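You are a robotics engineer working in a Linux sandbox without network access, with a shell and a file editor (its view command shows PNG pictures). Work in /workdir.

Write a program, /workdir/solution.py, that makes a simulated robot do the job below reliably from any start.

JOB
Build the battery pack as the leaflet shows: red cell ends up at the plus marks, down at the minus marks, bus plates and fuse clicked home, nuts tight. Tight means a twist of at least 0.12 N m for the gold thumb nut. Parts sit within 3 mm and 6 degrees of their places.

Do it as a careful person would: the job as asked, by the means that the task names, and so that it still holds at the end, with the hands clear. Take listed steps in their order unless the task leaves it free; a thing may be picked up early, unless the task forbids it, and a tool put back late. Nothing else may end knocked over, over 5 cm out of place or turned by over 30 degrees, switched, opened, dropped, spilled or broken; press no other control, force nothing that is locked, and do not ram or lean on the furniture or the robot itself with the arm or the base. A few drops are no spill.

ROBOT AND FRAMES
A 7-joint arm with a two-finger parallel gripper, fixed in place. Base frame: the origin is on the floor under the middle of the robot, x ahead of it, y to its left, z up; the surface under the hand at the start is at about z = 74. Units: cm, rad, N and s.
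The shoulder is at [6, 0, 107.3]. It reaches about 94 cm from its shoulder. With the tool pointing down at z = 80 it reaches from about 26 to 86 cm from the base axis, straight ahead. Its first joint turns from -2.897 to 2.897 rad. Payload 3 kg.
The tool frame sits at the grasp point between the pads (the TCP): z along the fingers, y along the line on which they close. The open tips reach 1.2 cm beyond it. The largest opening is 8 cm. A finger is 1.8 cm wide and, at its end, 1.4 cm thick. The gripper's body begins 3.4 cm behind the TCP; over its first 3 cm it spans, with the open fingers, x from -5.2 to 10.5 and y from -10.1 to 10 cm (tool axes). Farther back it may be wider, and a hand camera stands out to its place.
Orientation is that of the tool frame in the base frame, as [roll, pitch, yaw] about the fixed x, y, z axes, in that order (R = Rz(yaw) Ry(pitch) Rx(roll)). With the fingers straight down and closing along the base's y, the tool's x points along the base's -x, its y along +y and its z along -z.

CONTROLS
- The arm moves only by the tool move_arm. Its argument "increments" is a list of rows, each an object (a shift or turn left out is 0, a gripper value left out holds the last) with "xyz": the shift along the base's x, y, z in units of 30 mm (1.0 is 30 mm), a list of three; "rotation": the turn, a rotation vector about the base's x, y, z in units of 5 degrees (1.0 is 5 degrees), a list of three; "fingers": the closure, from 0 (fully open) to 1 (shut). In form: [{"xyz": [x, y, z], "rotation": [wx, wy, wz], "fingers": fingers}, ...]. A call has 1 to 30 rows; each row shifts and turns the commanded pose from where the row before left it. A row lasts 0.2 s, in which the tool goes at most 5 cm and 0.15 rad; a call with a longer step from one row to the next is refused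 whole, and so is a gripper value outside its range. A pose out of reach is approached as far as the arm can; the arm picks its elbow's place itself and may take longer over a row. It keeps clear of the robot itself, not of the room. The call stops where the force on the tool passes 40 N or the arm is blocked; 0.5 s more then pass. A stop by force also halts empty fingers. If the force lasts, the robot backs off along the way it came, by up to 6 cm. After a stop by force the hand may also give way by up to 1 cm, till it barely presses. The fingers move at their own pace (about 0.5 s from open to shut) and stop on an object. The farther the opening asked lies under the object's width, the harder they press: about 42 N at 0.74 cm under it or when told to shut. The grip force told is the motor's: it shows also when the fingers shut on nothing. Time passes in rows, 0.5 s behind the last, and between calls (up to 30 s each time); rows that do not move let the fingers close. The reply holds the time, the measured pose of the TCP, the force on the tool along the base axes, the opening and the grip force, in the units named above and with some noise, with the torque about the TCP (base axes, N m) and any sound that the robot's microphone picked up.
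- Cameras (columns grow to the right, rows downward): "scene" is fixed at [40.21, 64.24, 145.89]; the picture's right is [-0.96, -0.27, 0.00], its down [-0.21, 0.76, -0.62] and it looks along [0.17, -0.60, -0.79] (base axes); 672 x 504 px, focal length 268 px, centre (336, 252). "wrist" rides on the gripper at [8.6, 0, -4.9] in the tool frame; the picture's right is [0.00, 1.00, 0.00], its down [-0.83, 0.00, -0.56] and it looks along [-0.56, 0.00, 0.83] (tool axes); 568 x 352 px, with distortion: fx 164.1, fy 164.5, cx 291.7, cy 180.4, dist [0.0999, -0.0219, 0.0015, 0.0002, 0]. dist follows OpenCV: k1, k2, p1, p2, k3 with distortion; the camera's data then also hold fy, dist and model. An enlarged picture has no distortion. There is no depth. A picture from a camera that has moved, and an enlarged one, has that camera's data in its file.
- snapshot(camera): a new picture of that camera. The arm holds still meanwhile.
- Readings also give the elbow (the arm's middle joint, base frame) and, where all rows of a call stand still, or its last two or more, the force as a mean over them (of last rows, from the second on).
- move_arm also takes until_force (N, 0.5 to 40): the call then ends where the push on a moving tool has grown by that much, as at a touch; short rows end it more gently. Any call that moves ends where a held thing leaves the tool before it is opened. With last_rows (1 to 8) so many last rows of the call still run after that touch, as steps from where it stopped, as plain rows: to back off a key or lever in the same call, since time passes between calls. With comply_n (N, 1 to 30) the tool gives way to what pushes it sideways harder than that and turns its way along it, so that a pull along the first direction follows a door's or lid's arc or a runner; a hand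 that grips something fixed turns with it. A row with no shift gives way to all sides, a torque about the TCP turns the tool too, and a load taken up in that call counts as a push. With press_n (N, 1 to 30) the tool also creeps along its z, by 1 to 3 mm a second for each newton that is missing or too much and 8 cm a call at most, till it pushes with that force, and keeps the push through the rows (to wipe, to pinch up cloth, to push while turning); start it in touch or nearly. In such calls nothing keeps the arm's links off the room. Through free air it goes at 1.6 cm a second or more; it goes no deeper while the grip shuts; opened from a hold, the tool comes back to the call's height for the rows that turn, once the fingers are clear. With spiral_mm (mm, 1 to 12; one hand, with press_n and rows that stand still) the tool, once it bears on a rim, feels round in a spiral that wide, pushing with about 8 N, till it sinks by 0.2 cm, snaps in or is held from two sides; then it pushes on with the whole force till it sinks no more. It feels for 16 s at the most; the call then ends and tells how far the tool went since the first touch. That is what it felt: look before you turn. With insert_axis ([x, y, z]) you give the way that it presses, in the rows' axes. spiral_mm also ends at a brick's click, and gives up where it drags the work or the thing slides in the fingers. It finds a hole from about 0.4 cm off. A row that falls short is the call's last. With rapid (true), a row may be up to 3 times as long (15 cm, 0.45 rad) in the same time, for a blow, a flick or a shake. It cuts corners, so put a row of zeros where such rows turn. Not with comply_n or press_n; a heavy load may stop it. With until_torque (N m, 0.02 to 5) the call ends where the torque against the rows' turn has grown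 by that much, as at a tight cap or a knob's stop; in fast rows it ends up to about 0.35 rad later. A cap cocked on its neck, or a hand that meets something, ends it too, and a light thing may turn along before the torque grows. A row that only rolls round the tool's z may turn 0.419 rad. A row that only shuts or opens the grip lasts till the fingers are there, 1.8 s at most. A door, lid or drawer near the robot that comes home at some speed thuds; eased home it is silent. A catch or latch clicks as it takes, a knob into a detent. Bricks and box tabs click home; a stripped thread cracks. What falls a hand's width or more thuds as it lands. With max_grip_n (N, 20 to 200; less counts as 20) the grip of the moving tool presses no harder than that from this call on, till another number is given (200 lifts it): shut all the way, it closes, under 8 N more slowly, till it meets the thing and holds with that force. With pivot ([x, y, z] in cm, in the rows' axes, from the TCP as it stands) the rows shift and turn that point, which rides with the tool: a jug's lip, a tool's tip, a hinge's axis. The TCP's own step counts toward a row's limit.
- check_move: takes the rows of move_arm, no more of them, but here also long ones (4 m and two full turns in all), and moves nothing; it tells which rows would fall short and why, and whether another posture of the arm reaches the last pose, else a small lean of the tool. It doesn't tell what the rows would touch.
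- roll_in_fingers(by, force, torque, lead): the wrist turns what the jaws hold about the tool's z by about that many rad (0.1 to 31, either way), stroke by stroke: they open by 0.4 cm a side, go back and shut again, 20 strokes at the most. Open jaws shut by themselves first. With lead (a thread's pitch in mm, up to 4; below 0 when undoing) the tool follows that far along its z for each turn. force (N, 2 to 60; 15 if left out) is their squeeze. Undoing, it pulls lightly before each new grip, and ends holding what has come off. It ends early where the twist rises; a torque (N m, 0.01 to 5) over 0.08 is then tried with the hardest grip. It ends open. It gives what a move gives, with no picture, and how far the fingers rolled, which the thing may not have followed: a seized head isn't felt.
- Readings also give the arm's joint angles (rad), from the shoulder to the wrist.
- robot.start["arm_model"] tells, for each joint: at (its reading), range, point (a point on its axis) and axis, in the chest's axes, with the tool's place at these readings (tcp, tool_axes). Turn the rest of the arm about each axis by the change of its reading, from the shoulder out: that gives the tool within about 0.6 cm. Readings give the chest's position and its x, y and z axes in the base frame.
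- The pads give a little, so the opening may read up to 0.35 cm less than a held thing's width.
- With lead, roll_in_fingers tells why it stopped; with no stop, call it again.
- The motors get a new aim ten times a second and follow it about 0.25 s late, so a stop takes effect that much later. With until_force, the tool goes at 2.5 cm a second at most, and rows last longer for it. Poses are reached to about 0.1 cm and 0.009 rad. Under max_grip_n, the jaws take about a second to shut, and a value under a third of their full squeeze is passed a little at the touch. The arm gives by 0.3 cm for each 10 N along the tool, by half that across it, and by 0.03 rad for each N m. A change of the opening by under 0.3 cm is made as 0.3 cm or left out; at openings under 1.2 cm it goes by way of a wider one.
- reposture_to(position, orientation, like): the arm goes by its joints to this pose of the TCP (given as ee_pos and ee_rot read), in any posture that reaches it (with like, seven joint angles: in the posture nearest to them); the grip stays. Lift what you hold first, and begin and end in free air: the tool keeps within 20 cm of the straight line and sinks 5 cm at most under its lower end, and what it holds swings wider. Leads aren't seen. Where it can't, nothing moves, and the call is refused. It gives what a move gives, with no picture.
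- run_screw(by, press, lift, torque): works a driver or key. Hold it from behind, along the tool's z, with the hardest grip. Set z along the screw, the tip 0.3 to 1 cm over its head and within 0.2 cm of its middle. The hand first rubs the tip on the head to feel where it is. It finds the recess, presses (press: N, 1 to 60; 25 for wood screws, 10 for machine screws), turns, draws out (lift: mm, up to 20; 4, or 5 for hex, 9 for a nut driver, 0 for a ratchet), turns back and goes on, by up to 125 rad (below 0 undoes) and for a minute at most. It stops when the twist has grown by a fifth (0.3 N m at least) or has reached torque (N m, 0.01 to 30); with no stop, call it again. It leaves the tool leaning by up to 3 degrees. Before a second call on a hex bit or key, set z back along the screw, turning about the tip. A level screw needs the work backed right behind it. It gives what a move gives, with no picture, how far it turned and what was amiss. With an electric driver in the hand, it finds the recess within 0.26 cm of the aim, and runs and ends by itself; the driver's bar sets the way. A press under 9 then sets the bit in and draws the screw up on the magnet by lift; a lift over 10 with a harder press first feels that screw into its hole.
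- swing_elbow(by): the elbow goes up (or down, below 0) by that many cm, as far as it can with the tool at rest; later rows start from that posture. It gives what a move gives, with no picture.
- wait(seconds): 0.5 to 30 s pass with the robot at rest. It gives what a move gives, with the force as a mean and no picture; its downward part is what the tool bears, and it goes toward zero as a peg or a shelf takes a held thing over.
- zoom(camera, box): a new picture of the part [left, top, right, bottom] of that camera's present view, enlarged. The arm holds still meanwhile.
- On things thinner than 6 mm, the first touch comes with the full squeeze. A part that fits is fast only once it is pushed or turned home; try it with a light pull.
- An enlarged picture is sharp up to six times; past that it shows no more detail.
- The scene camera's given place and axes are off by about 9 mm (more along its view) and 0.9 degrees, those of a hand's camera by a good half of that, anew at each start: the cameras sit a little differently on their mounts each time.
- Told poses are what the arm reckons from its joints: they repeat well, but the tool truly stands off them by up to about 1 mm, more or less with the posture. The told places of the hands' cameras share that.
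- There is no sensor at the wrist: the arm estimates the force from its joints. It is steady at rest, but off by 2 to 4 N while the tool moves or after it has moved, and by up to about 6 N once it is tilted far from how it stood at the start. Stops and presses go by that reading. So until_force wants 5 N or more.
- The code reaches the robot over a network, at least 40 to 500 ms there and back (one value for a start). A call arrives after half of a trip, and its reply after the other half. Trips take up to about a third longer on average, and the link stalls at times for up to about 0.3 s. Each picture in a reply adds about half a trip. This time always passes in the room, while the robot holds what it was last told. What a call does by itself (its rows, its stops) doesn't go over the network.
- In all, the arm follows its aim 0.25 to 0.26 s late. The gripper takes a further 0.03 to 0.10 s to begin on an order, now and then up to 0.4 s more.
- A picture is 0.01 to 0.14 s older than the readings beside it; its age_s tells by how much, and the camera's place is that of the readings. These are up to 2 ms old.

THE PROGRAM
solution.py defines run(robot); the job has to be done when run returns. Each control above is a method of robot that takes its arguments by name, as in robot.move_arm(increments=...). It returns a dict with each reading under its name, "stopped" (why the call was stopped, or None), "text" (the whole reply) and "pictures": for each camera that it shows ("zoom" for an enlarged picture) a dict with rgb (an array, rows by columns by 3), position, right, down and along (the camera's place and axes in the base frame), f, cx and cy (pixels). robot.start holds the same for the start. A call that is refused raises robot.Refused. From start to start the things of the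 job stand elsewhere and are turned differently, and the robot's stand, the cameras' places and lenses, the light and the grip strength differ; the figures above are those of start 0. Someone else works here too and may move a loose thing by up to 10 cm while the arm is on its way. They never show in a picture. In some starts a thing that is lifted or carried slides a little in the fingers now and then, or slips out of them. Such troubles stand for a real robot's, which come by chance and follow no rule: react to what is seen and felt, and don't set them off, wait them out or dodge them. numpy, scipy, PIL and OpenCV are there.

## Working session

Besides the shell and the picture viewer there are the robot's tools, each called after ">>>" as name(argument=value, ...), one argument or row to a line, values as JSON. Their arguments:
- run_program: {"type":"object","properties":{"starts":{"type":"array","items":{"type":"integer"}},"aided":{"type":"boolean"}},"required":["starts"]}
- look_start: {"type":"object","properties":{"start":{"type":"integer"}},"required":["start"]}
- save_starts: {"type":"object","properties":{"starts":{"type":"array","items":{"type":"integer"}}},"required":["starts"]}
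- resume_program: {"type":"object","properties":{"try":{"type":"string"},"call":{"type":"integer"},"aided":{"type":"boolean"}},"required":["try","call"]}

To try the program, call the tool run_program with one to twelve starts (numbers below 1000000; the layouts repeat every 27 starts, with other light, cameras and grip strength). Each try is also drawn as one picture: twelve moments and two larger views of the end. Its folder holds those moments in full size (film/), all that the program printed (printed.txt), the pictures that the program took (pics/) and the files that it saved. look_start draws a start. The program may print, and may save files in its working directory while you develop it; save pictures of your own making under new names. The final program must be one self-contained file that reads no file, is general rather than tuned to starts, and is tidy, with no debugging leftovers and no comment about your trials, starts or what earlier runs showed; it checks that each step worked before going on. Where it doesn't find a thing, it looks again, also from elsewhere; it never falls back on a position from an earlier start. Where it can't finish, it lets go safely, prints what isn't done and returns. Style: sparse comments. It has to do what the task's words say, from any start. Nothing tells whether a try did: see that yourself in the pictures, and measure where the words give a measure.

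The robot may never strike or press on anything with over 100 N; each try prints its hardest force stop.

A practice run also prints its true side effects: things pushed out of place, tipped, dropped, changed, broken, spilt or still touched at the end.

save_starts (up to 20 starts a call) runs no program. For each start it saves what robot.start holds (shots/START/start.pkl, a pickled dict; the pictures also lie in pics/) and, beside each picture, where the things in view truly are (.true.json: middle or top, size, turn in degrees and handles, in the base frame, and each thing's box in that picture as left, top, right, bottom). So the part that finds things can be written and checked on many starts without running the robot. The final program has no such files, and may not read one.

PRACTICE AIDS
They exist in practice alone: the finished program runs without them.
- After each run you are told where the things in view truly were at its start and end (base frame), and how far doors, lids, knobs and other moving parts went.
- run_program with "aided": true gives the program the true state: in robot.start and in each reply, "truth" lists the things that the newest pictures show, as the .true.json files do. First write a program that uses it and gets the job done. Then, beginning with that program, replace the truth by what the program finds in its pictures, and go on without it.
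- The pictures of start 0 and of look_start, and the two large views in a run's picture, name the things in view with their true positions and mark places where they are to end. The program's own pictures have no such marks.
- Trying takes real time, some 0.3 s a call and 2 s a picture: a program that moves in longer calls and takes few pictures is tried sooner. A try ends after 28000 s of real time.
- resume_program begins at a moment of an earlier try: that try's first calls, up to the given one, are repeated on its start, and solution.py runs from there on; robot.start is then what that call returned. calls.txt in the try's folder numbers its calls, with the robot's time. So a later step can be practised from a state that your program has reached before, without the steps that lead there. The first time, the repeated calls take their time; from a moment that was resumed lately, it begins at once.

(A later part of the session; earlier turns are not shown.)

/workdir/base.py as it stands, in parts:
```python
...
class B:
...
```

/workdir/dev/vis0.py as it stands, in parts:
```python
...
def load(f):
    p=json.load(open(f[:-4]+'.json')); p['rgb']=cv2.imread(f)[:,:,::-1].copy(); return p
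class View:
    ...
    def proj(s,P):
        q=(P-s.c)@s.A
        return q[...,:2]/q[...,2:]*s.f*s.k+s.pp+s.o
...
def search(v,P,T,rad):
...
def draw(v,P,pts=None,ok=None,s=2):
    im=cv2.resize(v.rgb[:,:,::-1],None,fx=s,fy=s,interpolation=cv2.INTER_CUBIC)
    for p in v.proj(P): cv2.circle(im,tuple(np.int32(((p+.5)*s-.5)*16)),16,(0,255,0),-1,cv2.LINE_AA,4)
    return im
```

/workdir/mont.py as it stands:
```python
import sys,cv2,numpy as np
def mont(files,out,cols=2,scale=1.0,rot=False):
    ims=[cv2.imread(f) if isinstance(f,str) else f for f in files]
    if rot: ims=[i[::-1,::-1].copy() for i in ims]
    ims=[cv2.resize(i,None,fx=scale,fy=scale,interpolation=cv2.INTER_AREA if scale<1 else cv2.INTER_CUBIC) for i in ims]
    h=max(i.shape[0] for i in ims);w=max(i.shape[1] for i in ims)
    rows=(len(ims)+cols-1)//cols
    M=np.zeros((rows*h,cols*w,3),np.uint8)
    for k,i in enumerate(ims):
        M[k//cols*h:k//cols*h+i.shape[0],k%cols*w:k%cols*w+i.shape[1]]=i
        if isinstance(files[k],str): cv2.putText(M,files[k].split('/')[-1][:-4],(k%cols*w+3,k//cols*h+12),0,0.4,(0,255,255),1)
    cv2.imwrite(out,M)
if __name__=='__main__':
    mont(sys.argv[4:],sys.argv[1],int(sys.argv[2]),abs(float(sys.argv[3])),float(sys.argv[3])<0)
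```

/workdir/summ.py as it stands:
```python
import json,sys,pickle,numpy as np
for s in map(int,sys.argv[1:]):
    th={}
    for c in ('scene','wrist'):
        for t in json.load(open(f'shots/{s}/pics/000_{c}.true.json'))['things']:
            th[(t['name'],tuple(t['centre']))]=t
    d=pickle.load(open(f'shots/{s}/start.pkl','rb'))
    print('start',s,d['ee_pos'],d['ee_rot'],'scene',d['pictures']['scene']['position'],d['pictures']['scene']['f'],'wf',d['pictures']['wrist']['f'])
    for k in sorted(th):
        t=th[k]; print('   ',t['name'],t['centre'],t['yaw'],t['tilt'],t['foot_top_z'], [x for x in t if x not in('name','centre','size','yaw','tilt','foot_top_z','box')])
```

View /workdir/pics/m.png

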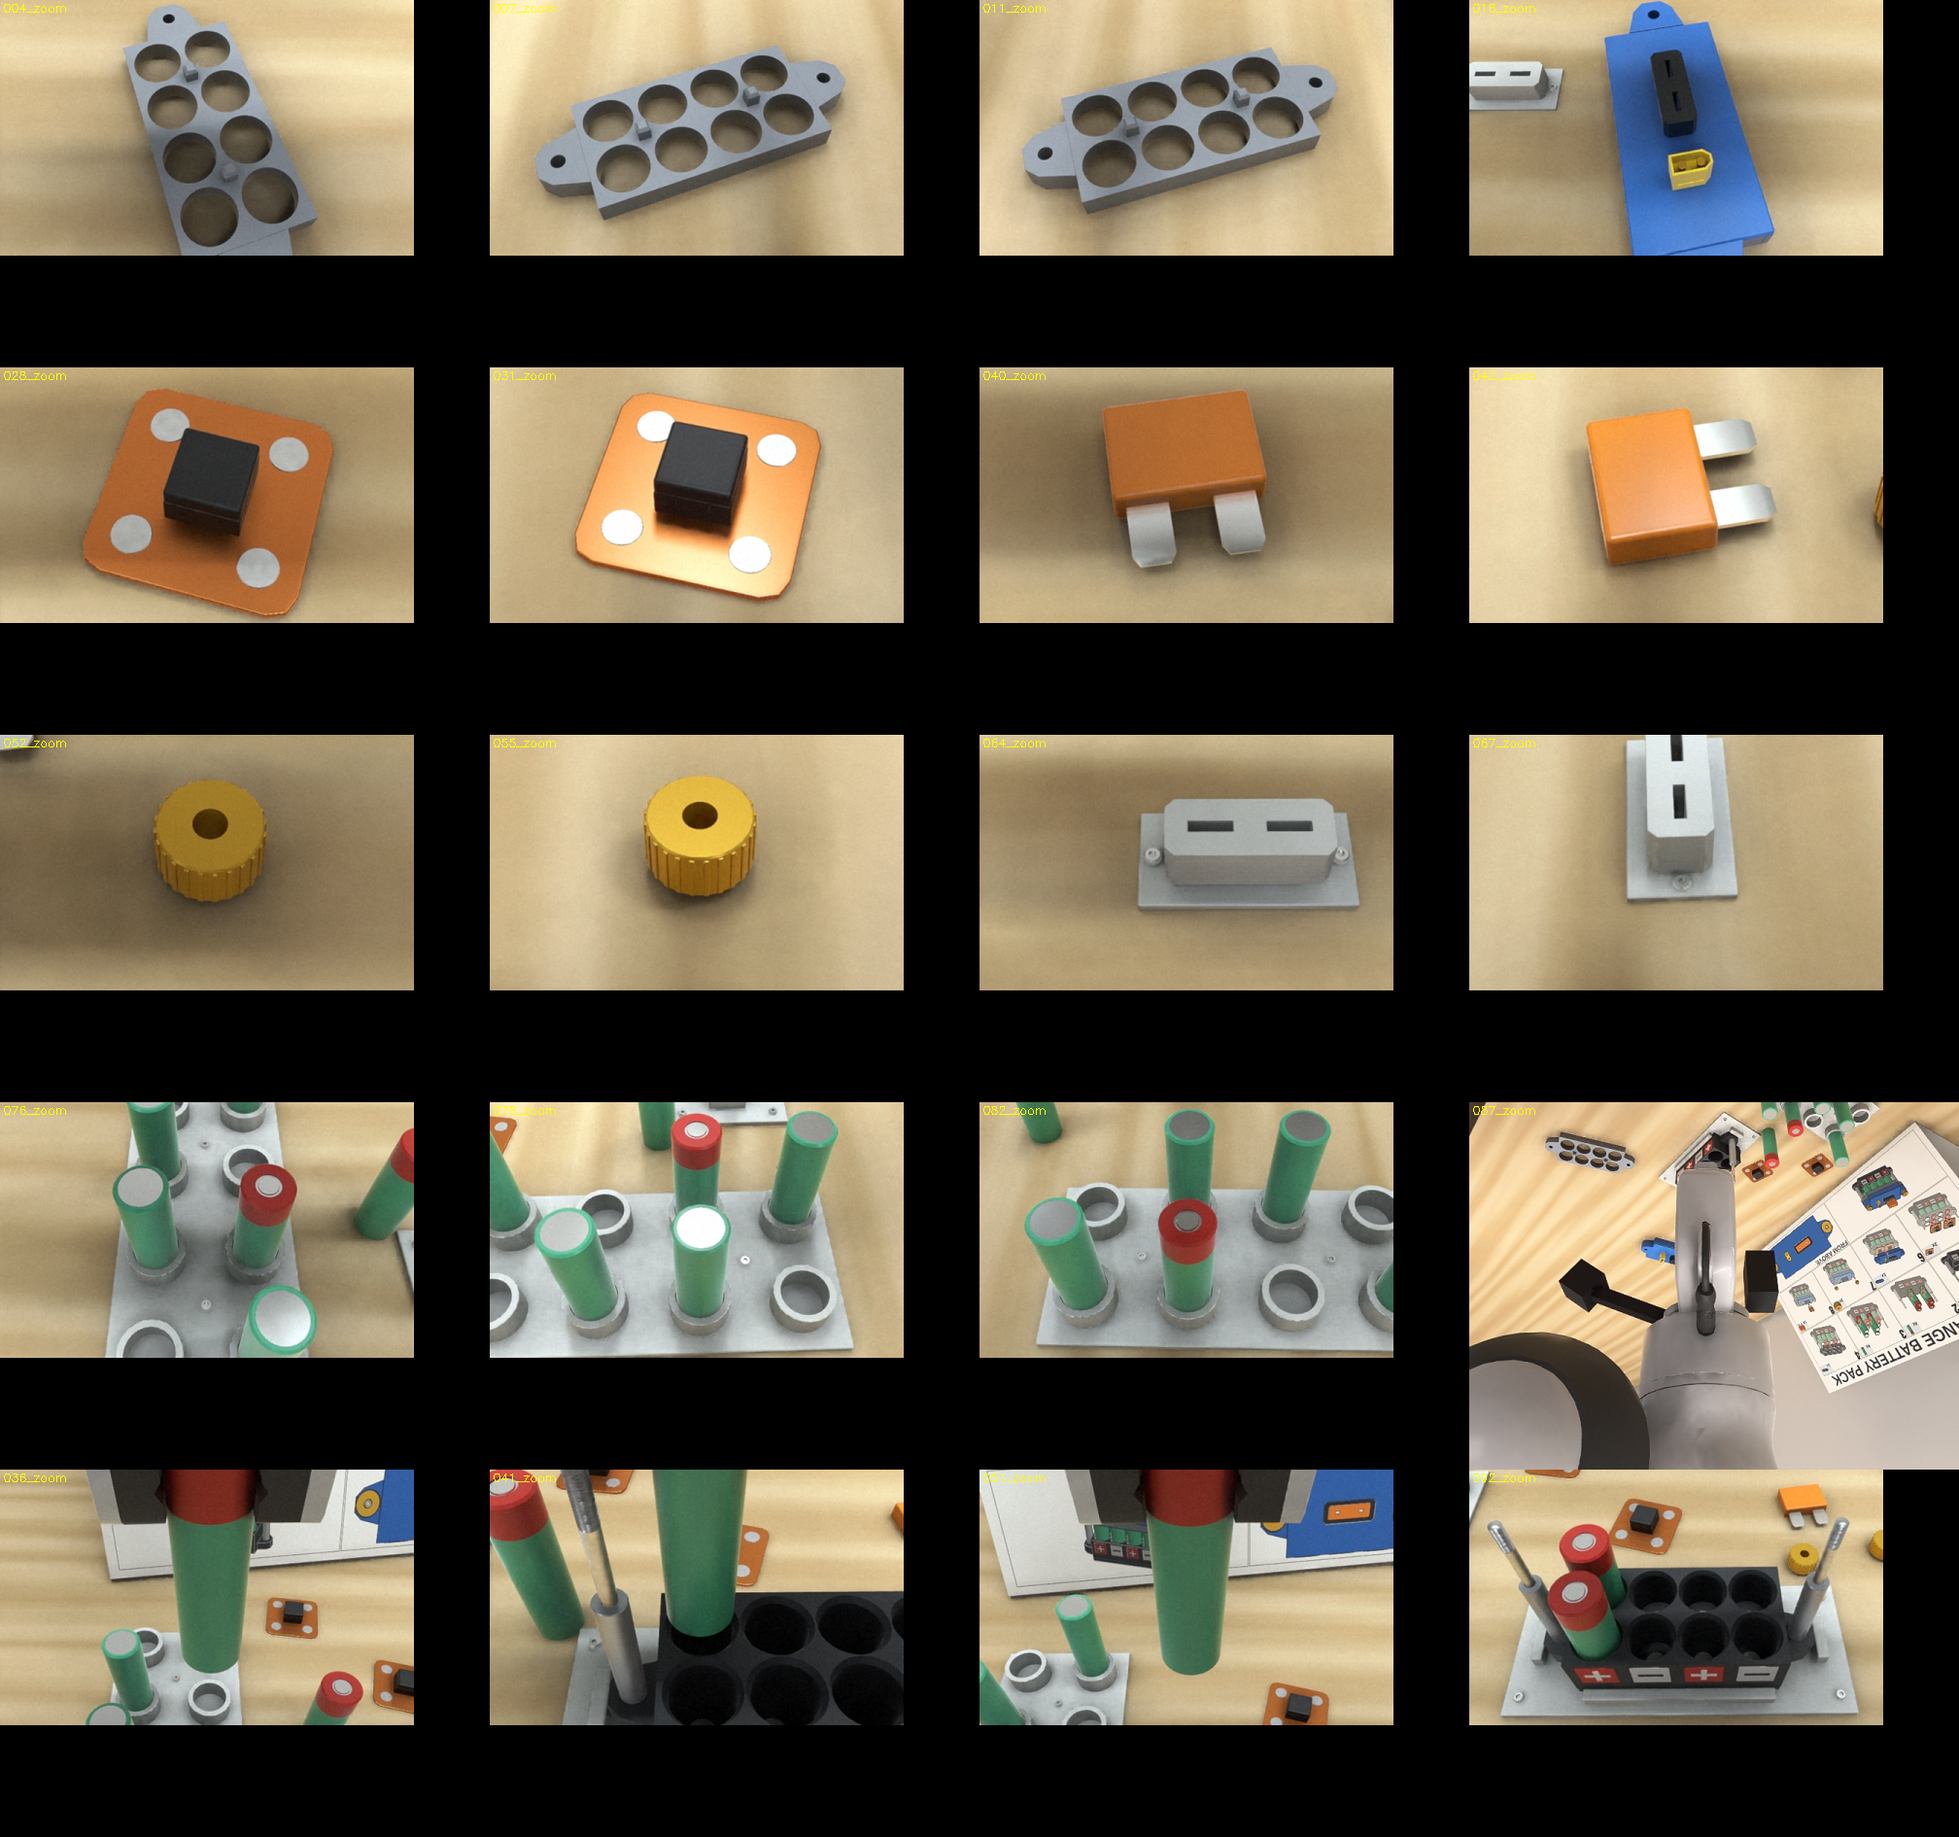

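```bash
mkdir -p /workdir/src; cd /workdir; cat > src/a_geom.py <<'EOF'
"""Builds the battery pack: cells, spacer, bus plates, lid, thumb nuts, fuse.

Lengths are in cm, angles in rad; poses are 4x4 matrices in the base frame.
"""
from dataclasses import dataclass, field
from itertools import product

import cv2
import numpy as np
from numpy.linalg import inv, norm
from scipy.optimize import least_squares
from scipy.spatial import ConvexHull
from scipy.spatial.transform import Rotation

PI = np.pi
UP = np.array([0.0, 0.0, 1.0])


# ---------------------------------------------------------------- geometry

def pose(xyz=(0, 0, 0), turn=(0, 0, 0)):
    T = np.eye(4)
    T[:3, :3] = Rotation.from_rotvec(turn).as_matrix()
    T[:3, 3] = xyz
    return T


def shift(x=0.0, y=0.0, z=0.0):
    return pose((x, y, z))


def spin(x=0.0, y=0.0, z=0.0):
    return pose(turn=(x, y, z))


def place(T, points):
    return np.asarray(points, float) @ T[:3, :3].T + T[:3, 3]


def rotvec(T):
    return Rotation.from_matrix(T[:3, :3]).as_rotvec()


def heading(v):
    return np.arctan2(v[1], v[0])


def tilt(T):
    return np.arccos(np.clip(T[2, 2], -1, 1))


def apart(A, B):
    return norm(A[:2, 3] - B[:2, 3])


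def ring(x, y, r, n=12):
    a = (np.arange(n) + 0.5) * 2 * PI / n
    return np.c_[x + r * np.cos(a), y + r * np.sin(a)]


def rect(x, y, hx, hy):
    return np.array([(x - hx, y - hy), (x + hx, y - hy), (x + hx, y + hy), (x - hx, y + hy)])


def level(xy, z):
    xy = np.asarray(xy, float)
    return np.c_[xy, np.full(len(xy), z)]


def lattice(hx, hy, nx, ny):
    return np.array(list(product(np.linspace(-hx, hx, nx), np.linspace(-hy, hy, ny))))


class Solid:
    """The convex hull of some corners."""

    def __init__(self, corners):
        self.corners = np.asarray(corners, float)
        self.planes = np.unique(ConvexHull(self.corners).equations.round(5), axis=0)

    def hides(self, points, eye, margin):
        start = points @ self.planes[:, :3].T + self.planes[:, 3] - margin
        rate = (eye - points) @ self.planes[:, :3].T
        t = -start / np.where(abs(rate) < 1e-9, 1e-9, rate)
        enter = np.where(rate <= -1e-9, t, 0).max(1)
        leave = np.where(rate > -1e-9, t, 1).min(1)
        return leave > enter


def prism(outline, z0, z1):
    return Solid(np.vstack([level(outline, z0), level(outline, z1)]))


# An edge is an array of samples, each a point and a direction.

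def line(a, b, n):
    a, b = np.array(a, float), np.array(b, float)
    t = (np.arange(n)[:, None] + 0.5) / n
    return np.c_[a + t * (b - a), np.tile((b - a) / norm(b - a), (n, 1))]


def loop(corners, step, trim=0.0):
    sides = []
    for a, b in zip(corners, np.roll(corners, -1, axis=0)):
        cut = (b - a) / norm(b - a) * trim
        sides.append(line(a + cut, b - cut, max(1, round(norm(b - a - 2 * cut) / step))))
    return np.vstack(sides)


def circle(x, y, z, r, n):
    d = ring(0, 0, 1, n)
    return np.c_[level(d * r + (x, y), z), -d[:, 1], d[:, 0], np.zeros(n)]


def flanks(x, y, r, z0, z1, n, eye):
    d = eye[:2] - (x, y)
    angles = heading(d) + np.array([-1, 1]) * np.arccos(min(r / max(norm(d), 1e-6), 1))
    feet = np.c_[x + r * np.cos(angles), y + r * np.sin(angles)]
    return np.vstack([line((*p, z0), (*p, z1), n) for p in feet])
EOF
cat > dev/dims.py <<'EOF'
import sys; sys.path[:0]=['/workdir','/workdir/dev']
exec(open('/workdir/src/a_geom.py').read())
import vis0
from mont import mont
M=np.array([0.094,-0.381,0.8925,-0.0044,0.0039,0.0045])
def views(run,ns): return [vis0.View(vis0.load(f'/workdir/runs/{run}_start1/pics/{n:03d}_zoom.png'),M) for n in ns]
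def fit(V,par,fixed,shape,rads=(9,7,5,4,3,2,2),pre=np.eye(4)):
    free=[k for k in par if k not in fixed]
    def model(p,v,vis=False):
        T=pose((p['X'],p['Y'],p['Z']),(0,0,p['yaw']))@pre; eye=place(inv(T),v.c)
        E,S=shape(type('P',(),p),eye,vis); E=np.vstack(E)
        ok=np.ones(len(E),bool)
        if vis:
            for s in S(): ok&=~s.hides(E[:,:3],eye,-0.04)
        return place(T,E[:,:3]),E[:,3:]@T[:3,:3].T,ok
    for rad in rads:
        Ms=[]
        for v in V:
            P,T,vis=model(par,v,True); q,n,ok,b=vis0.search(v,P,T,rad); Ms.append((q,n,ok&vis))
        x0=np.array([par[k] for k in free])
        def res(x):
            p=dict(par,**dict(zip(free,x)))
            return np.concatenate([(((v.proj(model(p,v)[0])-q)*n).sum(1))[ok] for v,(q,n,ok) in zip(V,Ms)]+[(x-x0)*3])
        r=least_squares(res,x0,loss='cauchy',f_scale=0.2*rad,x_scale='jac',max_nfev=15)
        par.update(zip(free,r.x))
    print(shape.__name__,len(r.fun),np.median(abs(r.fun)).round(2),{k:round(float(v),3) for k,v in par.items()})
    out=[]
    for v in V:
        P,T,vis=model(par,v,True); out.append(vis0.draw(v,P[vis],s=1))
    return out
L=lambda a,b,n:line(a,b,n)
def sides(hx,hy,z,gap,n=10,m=3):
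    return [L((-hx,s*hy,z),(hx,s*hy,z),n) for s in(-1,1)]+[L((t*hx,s*gap,z),(t*hx,s*hy,z),m) for s in(-1,1) for t in(-1,1)]
def ear(p,z):
    E=[]
    for t in(-1,1):
        E.append(L((t*p.e3,-p.y3,z),(t*p.e3,p.y3,z),2))
        for s in(-1,1): E+=[L((t*(p.hx+.1),s*p.y1,z),(t*p.e1,s*p.y1,z),2),L((t*p.e1,s*p.y1,z),(t*p.e2,s*p.y2,z),3)]
    return E
def spacer(p,eye,vis):
    E=sides(p.hx,p.hy,p.h,1.4)+sides(p.hx,p.hy,0,1.4)+[circle(x*p.pitch,y*p.pitch,p.h,p.r,12) for x in(-1.5,-.5,.5,1.5) for y in(-.5,.5)]
    E+=[circle(s*p.post,0,p.h,p.rp,8) for s in(-1,1)]+ear(p,p.h)+[loop(level(rect(s*2.5,0,p.pg,p.pg),p.ph),.3) for s in(-1,1)]
    return E,lambda:[prism(rect(0,0,p.hx,p.hy),0,p.h),prism(rect(0,0,6.6,1),0,p.h)]
def lid(p,eye,vis):
    E=sides(p.hx,p.hy,p.h,1.4)+sides(p.hx,p.hy,0,1.4)+[circle(s*p.post,0,p.h,p.rp,8) for s in(-1,1)]+ear(p,p.h)
    E+=[loop(level(rect(p.sx,0,p.sa,p.sb),z),.4,.3) for z in(p.sh,p.h)]+[loop(level(rect(p.px,0,p.pa,p.pb),z),.3,.2) for z in(p.ph,p.h)]
    return E,lambda:[prism(rect(0,0,p.hx,p.hy),0,p.h),prism(rect(0,0,6.6,1),0,p.h),prism(rect(p.sx,0,p.sa,p.sb),0,p.sh),prism(rect(p.px,0,p.pa,p.pb),0,p.ph)]
def plate(p,eye,vis):
    E=[loop(level(rect(0,0,p.a,p.a),z),.3,.6) for z in(p.h,0)]+[circle(x*p.d,y*p.d,p.h,p.r,10) for x in(-1,1) for y in(-1,1)]+[loop(level(rect(0,0,p.k,p.k),z),.2,.1) for z in(p.h,p.kh)]
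    E+=[L((x*p.k,y*p.k,p.h),(x*p.k,y*p.k,p.kh),3) for x in(-1,1) for y in(-1,1)]
    return E,lambda:[prism(rect(0,0,p.a,p.a),-.05,p.h),prism(rect(0,0,p.k,p.k),0,p.kh)]
def fuse(p,eye,vis):
    E=[loop(level(rect(0,0,p.a,p.b),z),.2,.1) for z in(0,p.h)]+[L((x*p.a,y*p.b,.1),(x*p.a,y*p.b,p.h-.1),4) for x in(-1,1) for y in(-1,1)]
    for s in(-1,1):
        E+=[L((s*p.d+w*p.w,y*p.t,-.1),(s*p.d+w*p.w,y*p.t,-.8),4) for w in(-1,1) for y in (-1,1)]+[L((s*p.d-.2,0,-p.l),(s*p.d+.2,0,-p.l),3)]
    return E,lambda:[prism(rect(0,0,p.a,p.b),0,p.h)]+[prism(rect(s*p.d,0,p.w,p.t),-1,0) for s in(-1,1)]
def nut(p,eye,vis):
    return [circle(0,0,p.h,p.r,30),circle(0,0,0,p.r,30),circle(0,0,p.h,p.q,16),flanks(0,0,p.r2,.1,p.h-.1,6,eye)],lambda:[prism(ring(0,0,p.r,24),0,p.h)]
def stand(p,eye,vis):
    E=[loop(level(rect(0,0,p.a,p.b),p.h),.3),loop(level(rect(0,0,p.sa,p.sb),p.sh),.3,.3)]+[loop(level(rect(s*p.d,0,p.w,p.t),p.sh),.2) for s in(-1,1)]
    return E,lambda:[prism(rect(0,0,p.sa,p.sb),0,p.sh)]
def tray(p,eye,vis):
    E=[loop(level(rect(0,0,p.a,p.b),p.h),.5)]+[circle(x*p.pitch,y*p.pitch,p.rh,r,16) for x in(-1.5,-.5,.5,1.5) for y in(-.5,.5) for r in(p.r0,p.r1)]
    return E,lambda:[]
def cell(p,eye,vis):
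    return [circle(0,0,p.h,p.rt,30),circle(0,0,p.h2,p.rb,16),circle(0,0,p.band,p.r,30),flanks(0,0,p.r,2.5,p.h-.2,12,eye)],lambda:[prism(ring(0,0,p.r,24),0,p.h)]
def cell2(p,eye,vis):
    return [circle(0,0,p.h,p.rt,30),circle(0,0,p.h,p.rb,30),flanks(0,0,p.r,2.5,p.h-.2,12,eye)],lambda:[prism(ring(0,0,p.r,24),0,p.h)]
if __name__=='__main__':
    d=np.radians; o=[]
    e=dict(e1=5.6,y1=1.15,e2=6.85,y2=.8,e3=7.1,y3=.3)
    o+=fit(views('006',(4,7,11)),dict(X=40.23,Y=-3.42,Z=74,yaw=d(19),hx=5.15,hy=2.65,h=1.2,pitch=2.5,r=1.13,post=6.2,rp=.3,pg=.27,ph=1.95,**e),['Z','e1','y3','e2'],spacer)[:2]
    o+=fit(views('006',(16,19,23)),dict(X=67.03,Y=-18.6,Z=74,yaw=d(-169),hx=5.2,hy=2.65,h=1.8,post=6.2,rp=.3,sx=-1,sa=1.9,sb=.75,sh=3.1,px=2.6,pa=.42,pb=.8,ph=3.35,**e),['Z','e1','y3','e2'],lid)[1:]
    o+=fit(views('006',(28,31,35)),dict(X=64.83,Y=9.7,Z=74,yaw=d(-106),a=2.1,h=.15,d=1.25,r=.38,k=.75,kh=1.15),['Z'],plate)[:2]
    o+=fit(views('006',(40,42,47)),dict(X=66.03-.5,Y=-1.25,Z=74.45,yaw=d(99),a=1.45,b=.45,h=2.05,d=.84,w=.4,t=.1,l=1.25),[],fuse,(25,20,14,9,7,5,4,3,2,2),pre=spin(x=PI/2))[:2]
    o+=fit(views('006',(52,55,59)),dict(X=61.43,Y=-.4,Z=74,yaw=0,r=.82,r2=.85,h=1.2,q=.26),['Z','yaw'],nut)[:1]
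    mont(o,'/workdir/pics/m.png',3)
EOF
python3 dev/dims.py; python3 summ.py 1
```

```text
start 1 [38.12, -18.39, 101.67] [-3.141, 0.0, -3.14] scene [ 22.6   49.22 130.08] 285.8 wf 164.1
    blue pack lid [67.1, -18.7, 75.7] -169.0 0 [74.0, 77.3] []
    cell holder [56.0, 7.0, 79.4] -90.0 0 [74.4, 84.5] []
    copper bus plate [64.9, 9.6, 74.6] -106.0 0 [74.0, 75.2] []
    copper bus plate [71.9, 16.8, 74.6] -99.0 0 [74.0, 75.2] []
    gold thumb nut [61.5, -0.5, 74.6] -31.0 0 [74.0, 75.2] []
    gold thumb nut [62.6, -5.9, 74.6] -175.0 0 [74.0, 75.2] []
    grey cell spacer [40.3, -3.5, 75.0] 19.0 0 [74.0, 75.9] []
    lithium cell [49.0, 35.4, 77.5] -12.0 0 [74.0, 81.0] []
    lithium cell [53.5, 23.7, 77.9] 90.0 180 [74.4, 81.4] []
    lithium cell [58.3, 23.7, 77.9] 90.0 0 [74.4, 81.4] []
    lithium cell [58.3, 28.5, 77.9] 90.0 180 [74.4, 81.4] []
    lithium cell [58.3, 39.8, 77.5] 49.0 0 [74.0, 81.0] []
    lithium cell [60.4, 17.0, 77.5] 157.0 0 [74.0, 81.0] []
    lithium cell [63.1, 28.5, 77.9] 90.0 180 [74.4, 81.4] []
    lithium cell [67.9, 23.7, 77.9] 90.0 180 [74.4, 81.4] []
    orange fuse [66.1, -1.3, 74.4] 99.0 90 [74.0, 74.9] []Traceback (most recent call last):
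  File "/workdir/dev/dims.py", line 72, in <module>
    o+=fit(views('006',(4,7,11)),dict(X=40.23,Y=-3.42,Z=74,yaw=d(19),hx=5.15,hy=2.65,h=1.2,pitch=2.5,r=1.13,post=6.2,rp=.3,pg=.27,ph=1.95,**e),['Z','e1','y3','e2'],spacer)[:2]
       ~~~^^^^^^^^^^^^^^^^^^^^^^^^^^^^^^^^^^^^^^^^^^^^^^^^^^^^^^^^^^^^^^^^^^^^^^^^^^^^^^^^^^^^^^^^^^^^^^^^^^^^^^^^^^^^^^^^^^^^^^^^^^^^^^^^^^^^^^^^^^^^^^^^^^^^^^^^^^^^^^^^^
  File "/workdir/dev/dims.py", line 24, in fit
    r=least_squares(res,x0,loss='cauchy',f_scale=0.2*rad,x_scale='jac',max_nfev=15)
    return func(*args, **kwargs)
    result = trf(vector_fun.fun, vector_fun.jac, x0, f0, J0, lb, ub, ftol, xtol,
                 gtol, max_nfev, x_scale, loss_function, tr_solver,
                 tr_options.copy(), verbose, callback=callback_wrapped)
    return trf_no_bounds(
        fun, jac, x0, f0, J0, ftol, xtol, gtol, max_nfev, x_scale,
        loss_function, tr_solver, tr_options, verbose, callback=callback)
    f_new = fun(x_new)
    self._update_fun()
    ~~~~~~~~~~~~~~~~^^
    self.f = self.fun_wrapped(xp_copy(self.x))
             ~~~~~~~~~~~~~~~~^^^^^^^^^^^^^^^^^
    return np.atleast_1d(self.fun(x))
                         ~~~~~~~~^^^
    return self.f(x, *self.args, **self.kwargs)
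           ~~~~~~^^^^^^^^^^^^^^^^^^^^^^^^^^^^^^
  File "/workdir/dev/dims.py", line 23, in res
    return np.concatenate([(((v.proj(model(p,v)[0])-q)*n).sum(1))[ok] for v,(q,n,ok) in zip(V,Ms)]+[(x-x0)*3])
                              ~~~~~~~~~~~~~~~~~~~~~^~
ValueError: operands could not be broadcast together with shapes (224,2) (216,2) 
```

View /workdir/pics/m.png

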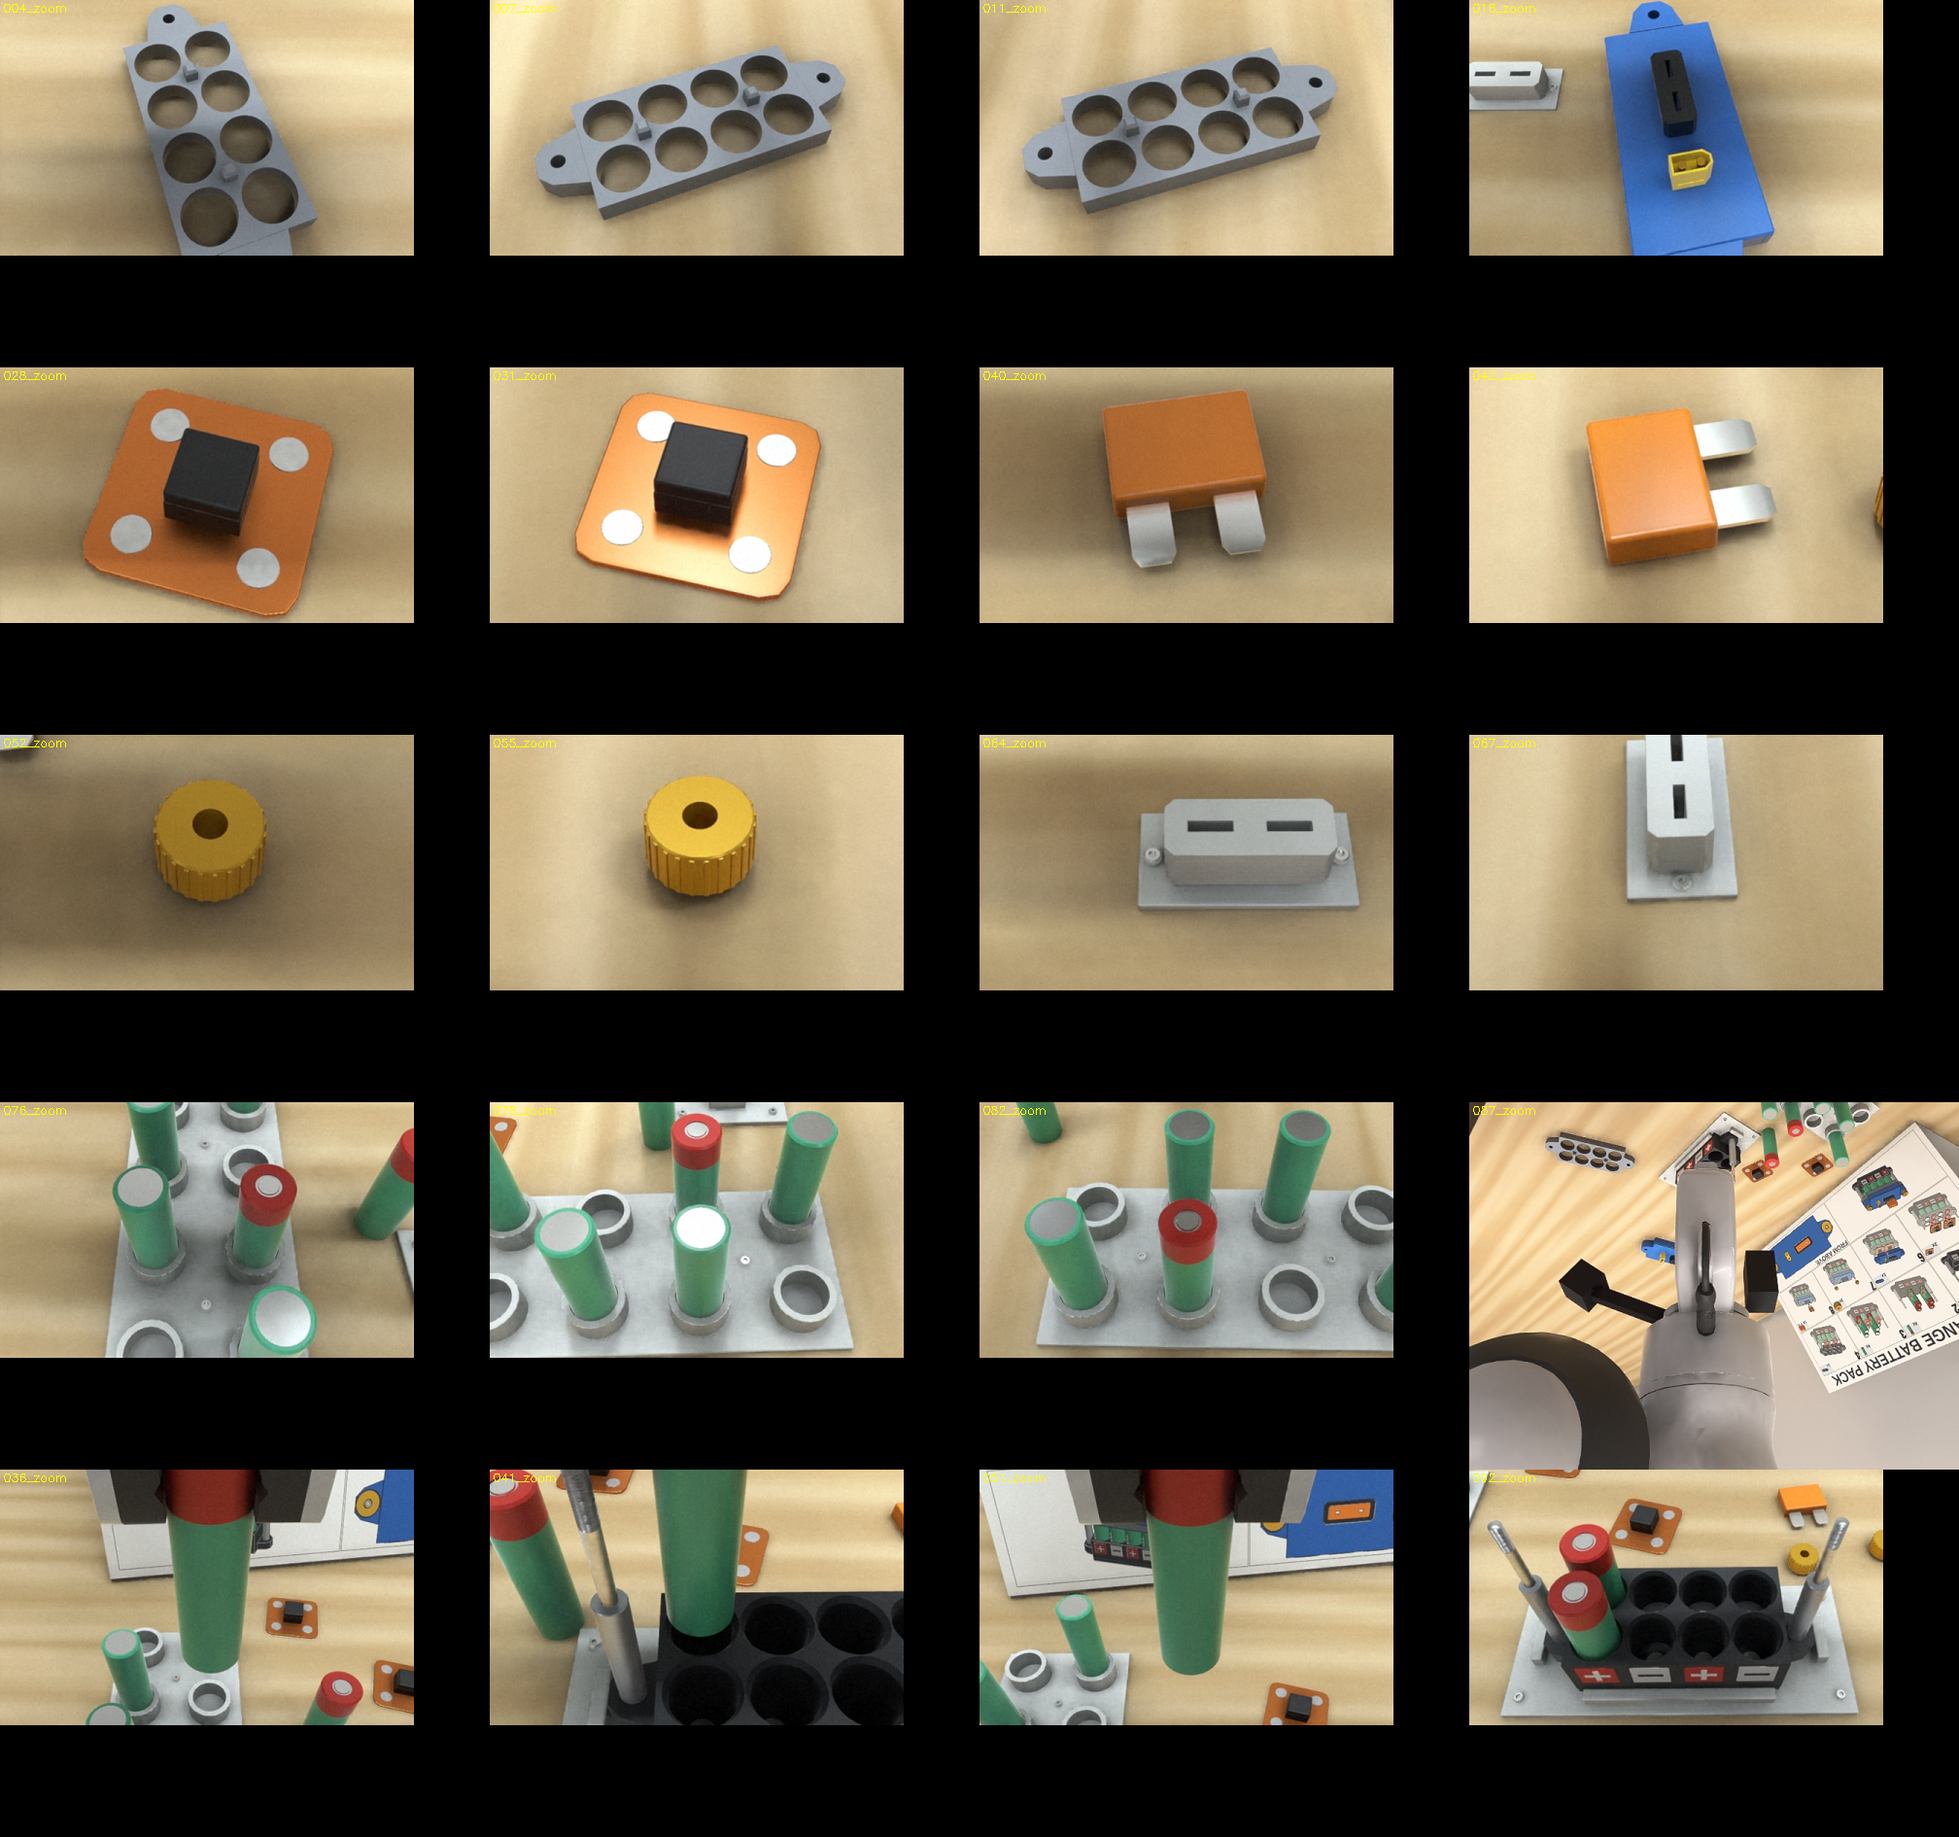

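```bash
cd /workdir; python3 - <<'EOF'
s=open('dev/dims.py').read()
s=s.replace("L=lambda a,b,n:line(a,b,n)","""L=lambda a,b,n:line(a,b,n)
def loop(c,step,trim=0):
    o=[]
    for a,b in zip(c,np.roll(c,-1,axis=0)):
        cut=(b-a)/norm(b-a)*trim; o.append(line(a+cut,b-cut,5))
    return np.vstack(o)""")
s=s.replace("    mont(o,","""    o+=fit(views('006',(64,67,71)),dict(X=69.63,Y=-10.3,Z=74,yaw=PI/2,a=2.3,b=1.2,h=.2,sa=1.8,sb=.75,sh=1.55,d=.84,w=.5,t=.14),['Z'],stand,(25,20,14,9,7,5,4,3,2,2))[:1]
    o+=fit(views('006',(76,78,82)),dict(X=60.63,Y=26.2,Z=74,yaw=0,a=9.5,b=4.7,h=.4,pitch=4.8,rh=1.9,r0=1.2,r1=1.5),['Z'],tray)[1:2]
    fit(views('006',(76,78,82)),dict(X=58.23,Y=23.8,Z=74.4,yaw=0,h=6.9,h2=7,rt=1,rb=.5,band=5.8,r=1.05),['Z','yaw'],cell)
    fit(views('006',(76,78,82)),dict(X=58.23,Y=28.6,Z=74.4,yaw=0,h=7,rt=1,rb=.85,r=1.05),['Z','yaw'],cell2)
    o+=fit(views('009',(93,155,141,107)),dict(X=55.93,Y=7.1,Z=81.83,yaw=-PI/2,hx=5.2,hy=2.65,h=1.8,post=6.2,rp=.3,sx=-1,sa=1.9,sb=.75,sh=3.1,px=2.6,pa=.42,pb=.8,ph=3.35,**e),['h','e1','y3','e2'],lid)[:1]
    fit(views('009',(24,43,36)),dict(X=55.93,Y=7.1,Z=80.62,yaw=-PI/2,hx=5.15,hy=2.65,h=1.2,pitch=2.5,r=1.13,post=6.2,rp=.3,pg=.27,ph=1.95,**e),['h','e1','y3','e2'],spacer)
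    o+=fit(views('009',(65,)),dict(X=55.93,Y=4.6,Z=81.83,yaw=-PI/2,a=2.1,h=.15,d=1.25,r=.38,k=.75,kh=1.15),['h','d'],plate)
    mont(o,""")
open('dev/dims.py','w').write(s)
EOF
python3 dev/dims.py
```

```text
spacer 636 0.14 {'X': 40.221, 'Y': -3.411, 'Z': 74.0, 'yaw': 0.329, 'hx': 5.141, 'hy': 2.638, 'h': 1.265, 'pitch': 2.498, 'r': 1.099, 'post': 6.199, 'rp': 0.294, 'pg': 0.278, 'ph': 1.857, 'e1': 5.6, 'y1': 1.294, 'e2': 6.85, 'y2': 0.875, 'e3': 7.087, 'y3': 0.3}
lid 411 0.32 {'X': 67.037, 'Y': -18.66, 'Z': 74.0, 'yaw': -2.948, 'hx': 5.203, 'hy': 2.606, 'h': 1.825, 'post': 6.198, 'rp': 0.291, 'sx': -1.025, 'sa': 1.8, 'sb': 0.682, 'sh': 3.101, 'px': 2.585, 'pa': 0.403, 'pb': 0.782, 'ph': 3.433, 'e1': 5.6, 'y1': 1.317, 'e2': 6.85, 'y2': 0.878, 'e3': 7.103, 'y3': 0.3}
plate 321 0.52 {'X': 64.798, 'Y': 9.678, 'Z': 74.0, 'yaw': -1.851, 'a': 2.084, 'h': 0.27, 'd': 1.249, 'r': 0.394, 'k': 0.744, 'kh': 1.237}
fuse 211 0.36 {'X': 65.655, 'Y': -1.252, 'Z': 74.538, 'yaw': 1.723, 'a': 1.425, 'b': 0.389, 'h': 2.064, 'd': 0.828, 'w': 0.408, 't': 0.057, 'l': 1.241}
nut 6 0.0 {'X': 61.43, 'Y': -0.4, 'Z': 74.0, 'yaw': 0.0, 'r': 0.82, 'r2': 0.85, 'h': 1.2, 'q': 0.26}
stand 193 0.23 {'X': 69.668, 'Y': -10.375, 'Z': 74.0, 'yaw': 1.569, 'a': 2.384, 'b': 1.198, 'h': 0.242, 'sa': 1.793, 'sb': 0.696, 'sh': 1.56, 'd': 0.829, 'w': 0.476, 't': 0.125}
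tray 498 0.32 {'X': 60.623, 'Y': 26.212, 'Z': 74.0, 'yaw': 0.001, 'a': 9.391, 'b': 4.584, 'h': 0.398, 'pitch': 4.803, 'rh': 1.839, 'r0': 1.104, 'r1': 1.432}
cell 266 0.29 {'X': 58.228, 'Y': 23.8, 'Z': 74.4, 'yaw': 0.0, 'h': 6.957, 'h2': 7.022, 'rt': 1.052, 'rb': 0.489, 'band': 5.71, 'r': 1.025}
cell2 239 0.29 {'X': 58.228, 'Y': 28.612, 'Z': 74.4, 'yaw': 0.0, 'h': 7.066, 'rt': 0.969, 'rb': 0.848, 'r': 1.025}
lid 342 0.51 {'X': 55.806, 'Y': 7.157, 'Z': 81.831, 'yaw': -1.565, 'hx': 5.285, 'hy': 2.602, 'h': 1.8, 'post': 6.19, 'rp': 0.263, 'sx': -0.996, 'sa': 1.855, 'sb': 0.678, 'sh': 3.104, 'px': 2.688, 'pa': 0.368, 'pb': 0.693, 'ph': 3.448, 'e1': 5.6, 'y1': 1.317, 'e2': 6.85, 'y2': 0.897, 'e3': 7.14, 'y3': 0.3}
spacer 542 0.42 {'X': 56.016, 'Y': 7.123, 'Z': 80.548, 'yaw': -1.569, 'hx': 5.184, 'hy': 2.666, 'h': 1.2, 'pitch': 2.525, 'r': 1.109, 'post': 6.26, 'rp': 0.317, 'pg': 0.31, 'ph': 1.823, 'e1': 5.6, 'y1': 1.319, 'e2': 6.85, 'y2': 0.993, 'e3': 7.157, 'y3': 0.3}
plate 113 0.23 {'X': 56.035, 'Y': 4.671, 'Z': 82.02, 'yaw': -1.571, 'a': 2.102, 'h': 0.15, 'd': 1.25, 'r': 0.4, 'k': 0.736, 'kh': 1.132}
```

```bash
cd /workdir; sed -i 's/X=61.43,Y=-.4/X=62.54,Y=-5.76/' dev/dims.py; python3 dev/dims.py | grep nut; python3 -c "
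import cv2; i=cv2.imread('pics/m.png'); print(i.shape)"
```

```text
nut 202 0.59 {'X': 62.544, 'Y': -5.769, 'Z': 74.0, 'yaw': 0.0, 'r': 0.84, 'r2': 0.841, 'h': 1.288, 'q': 0.279}
(1755, 1704, 3)
```

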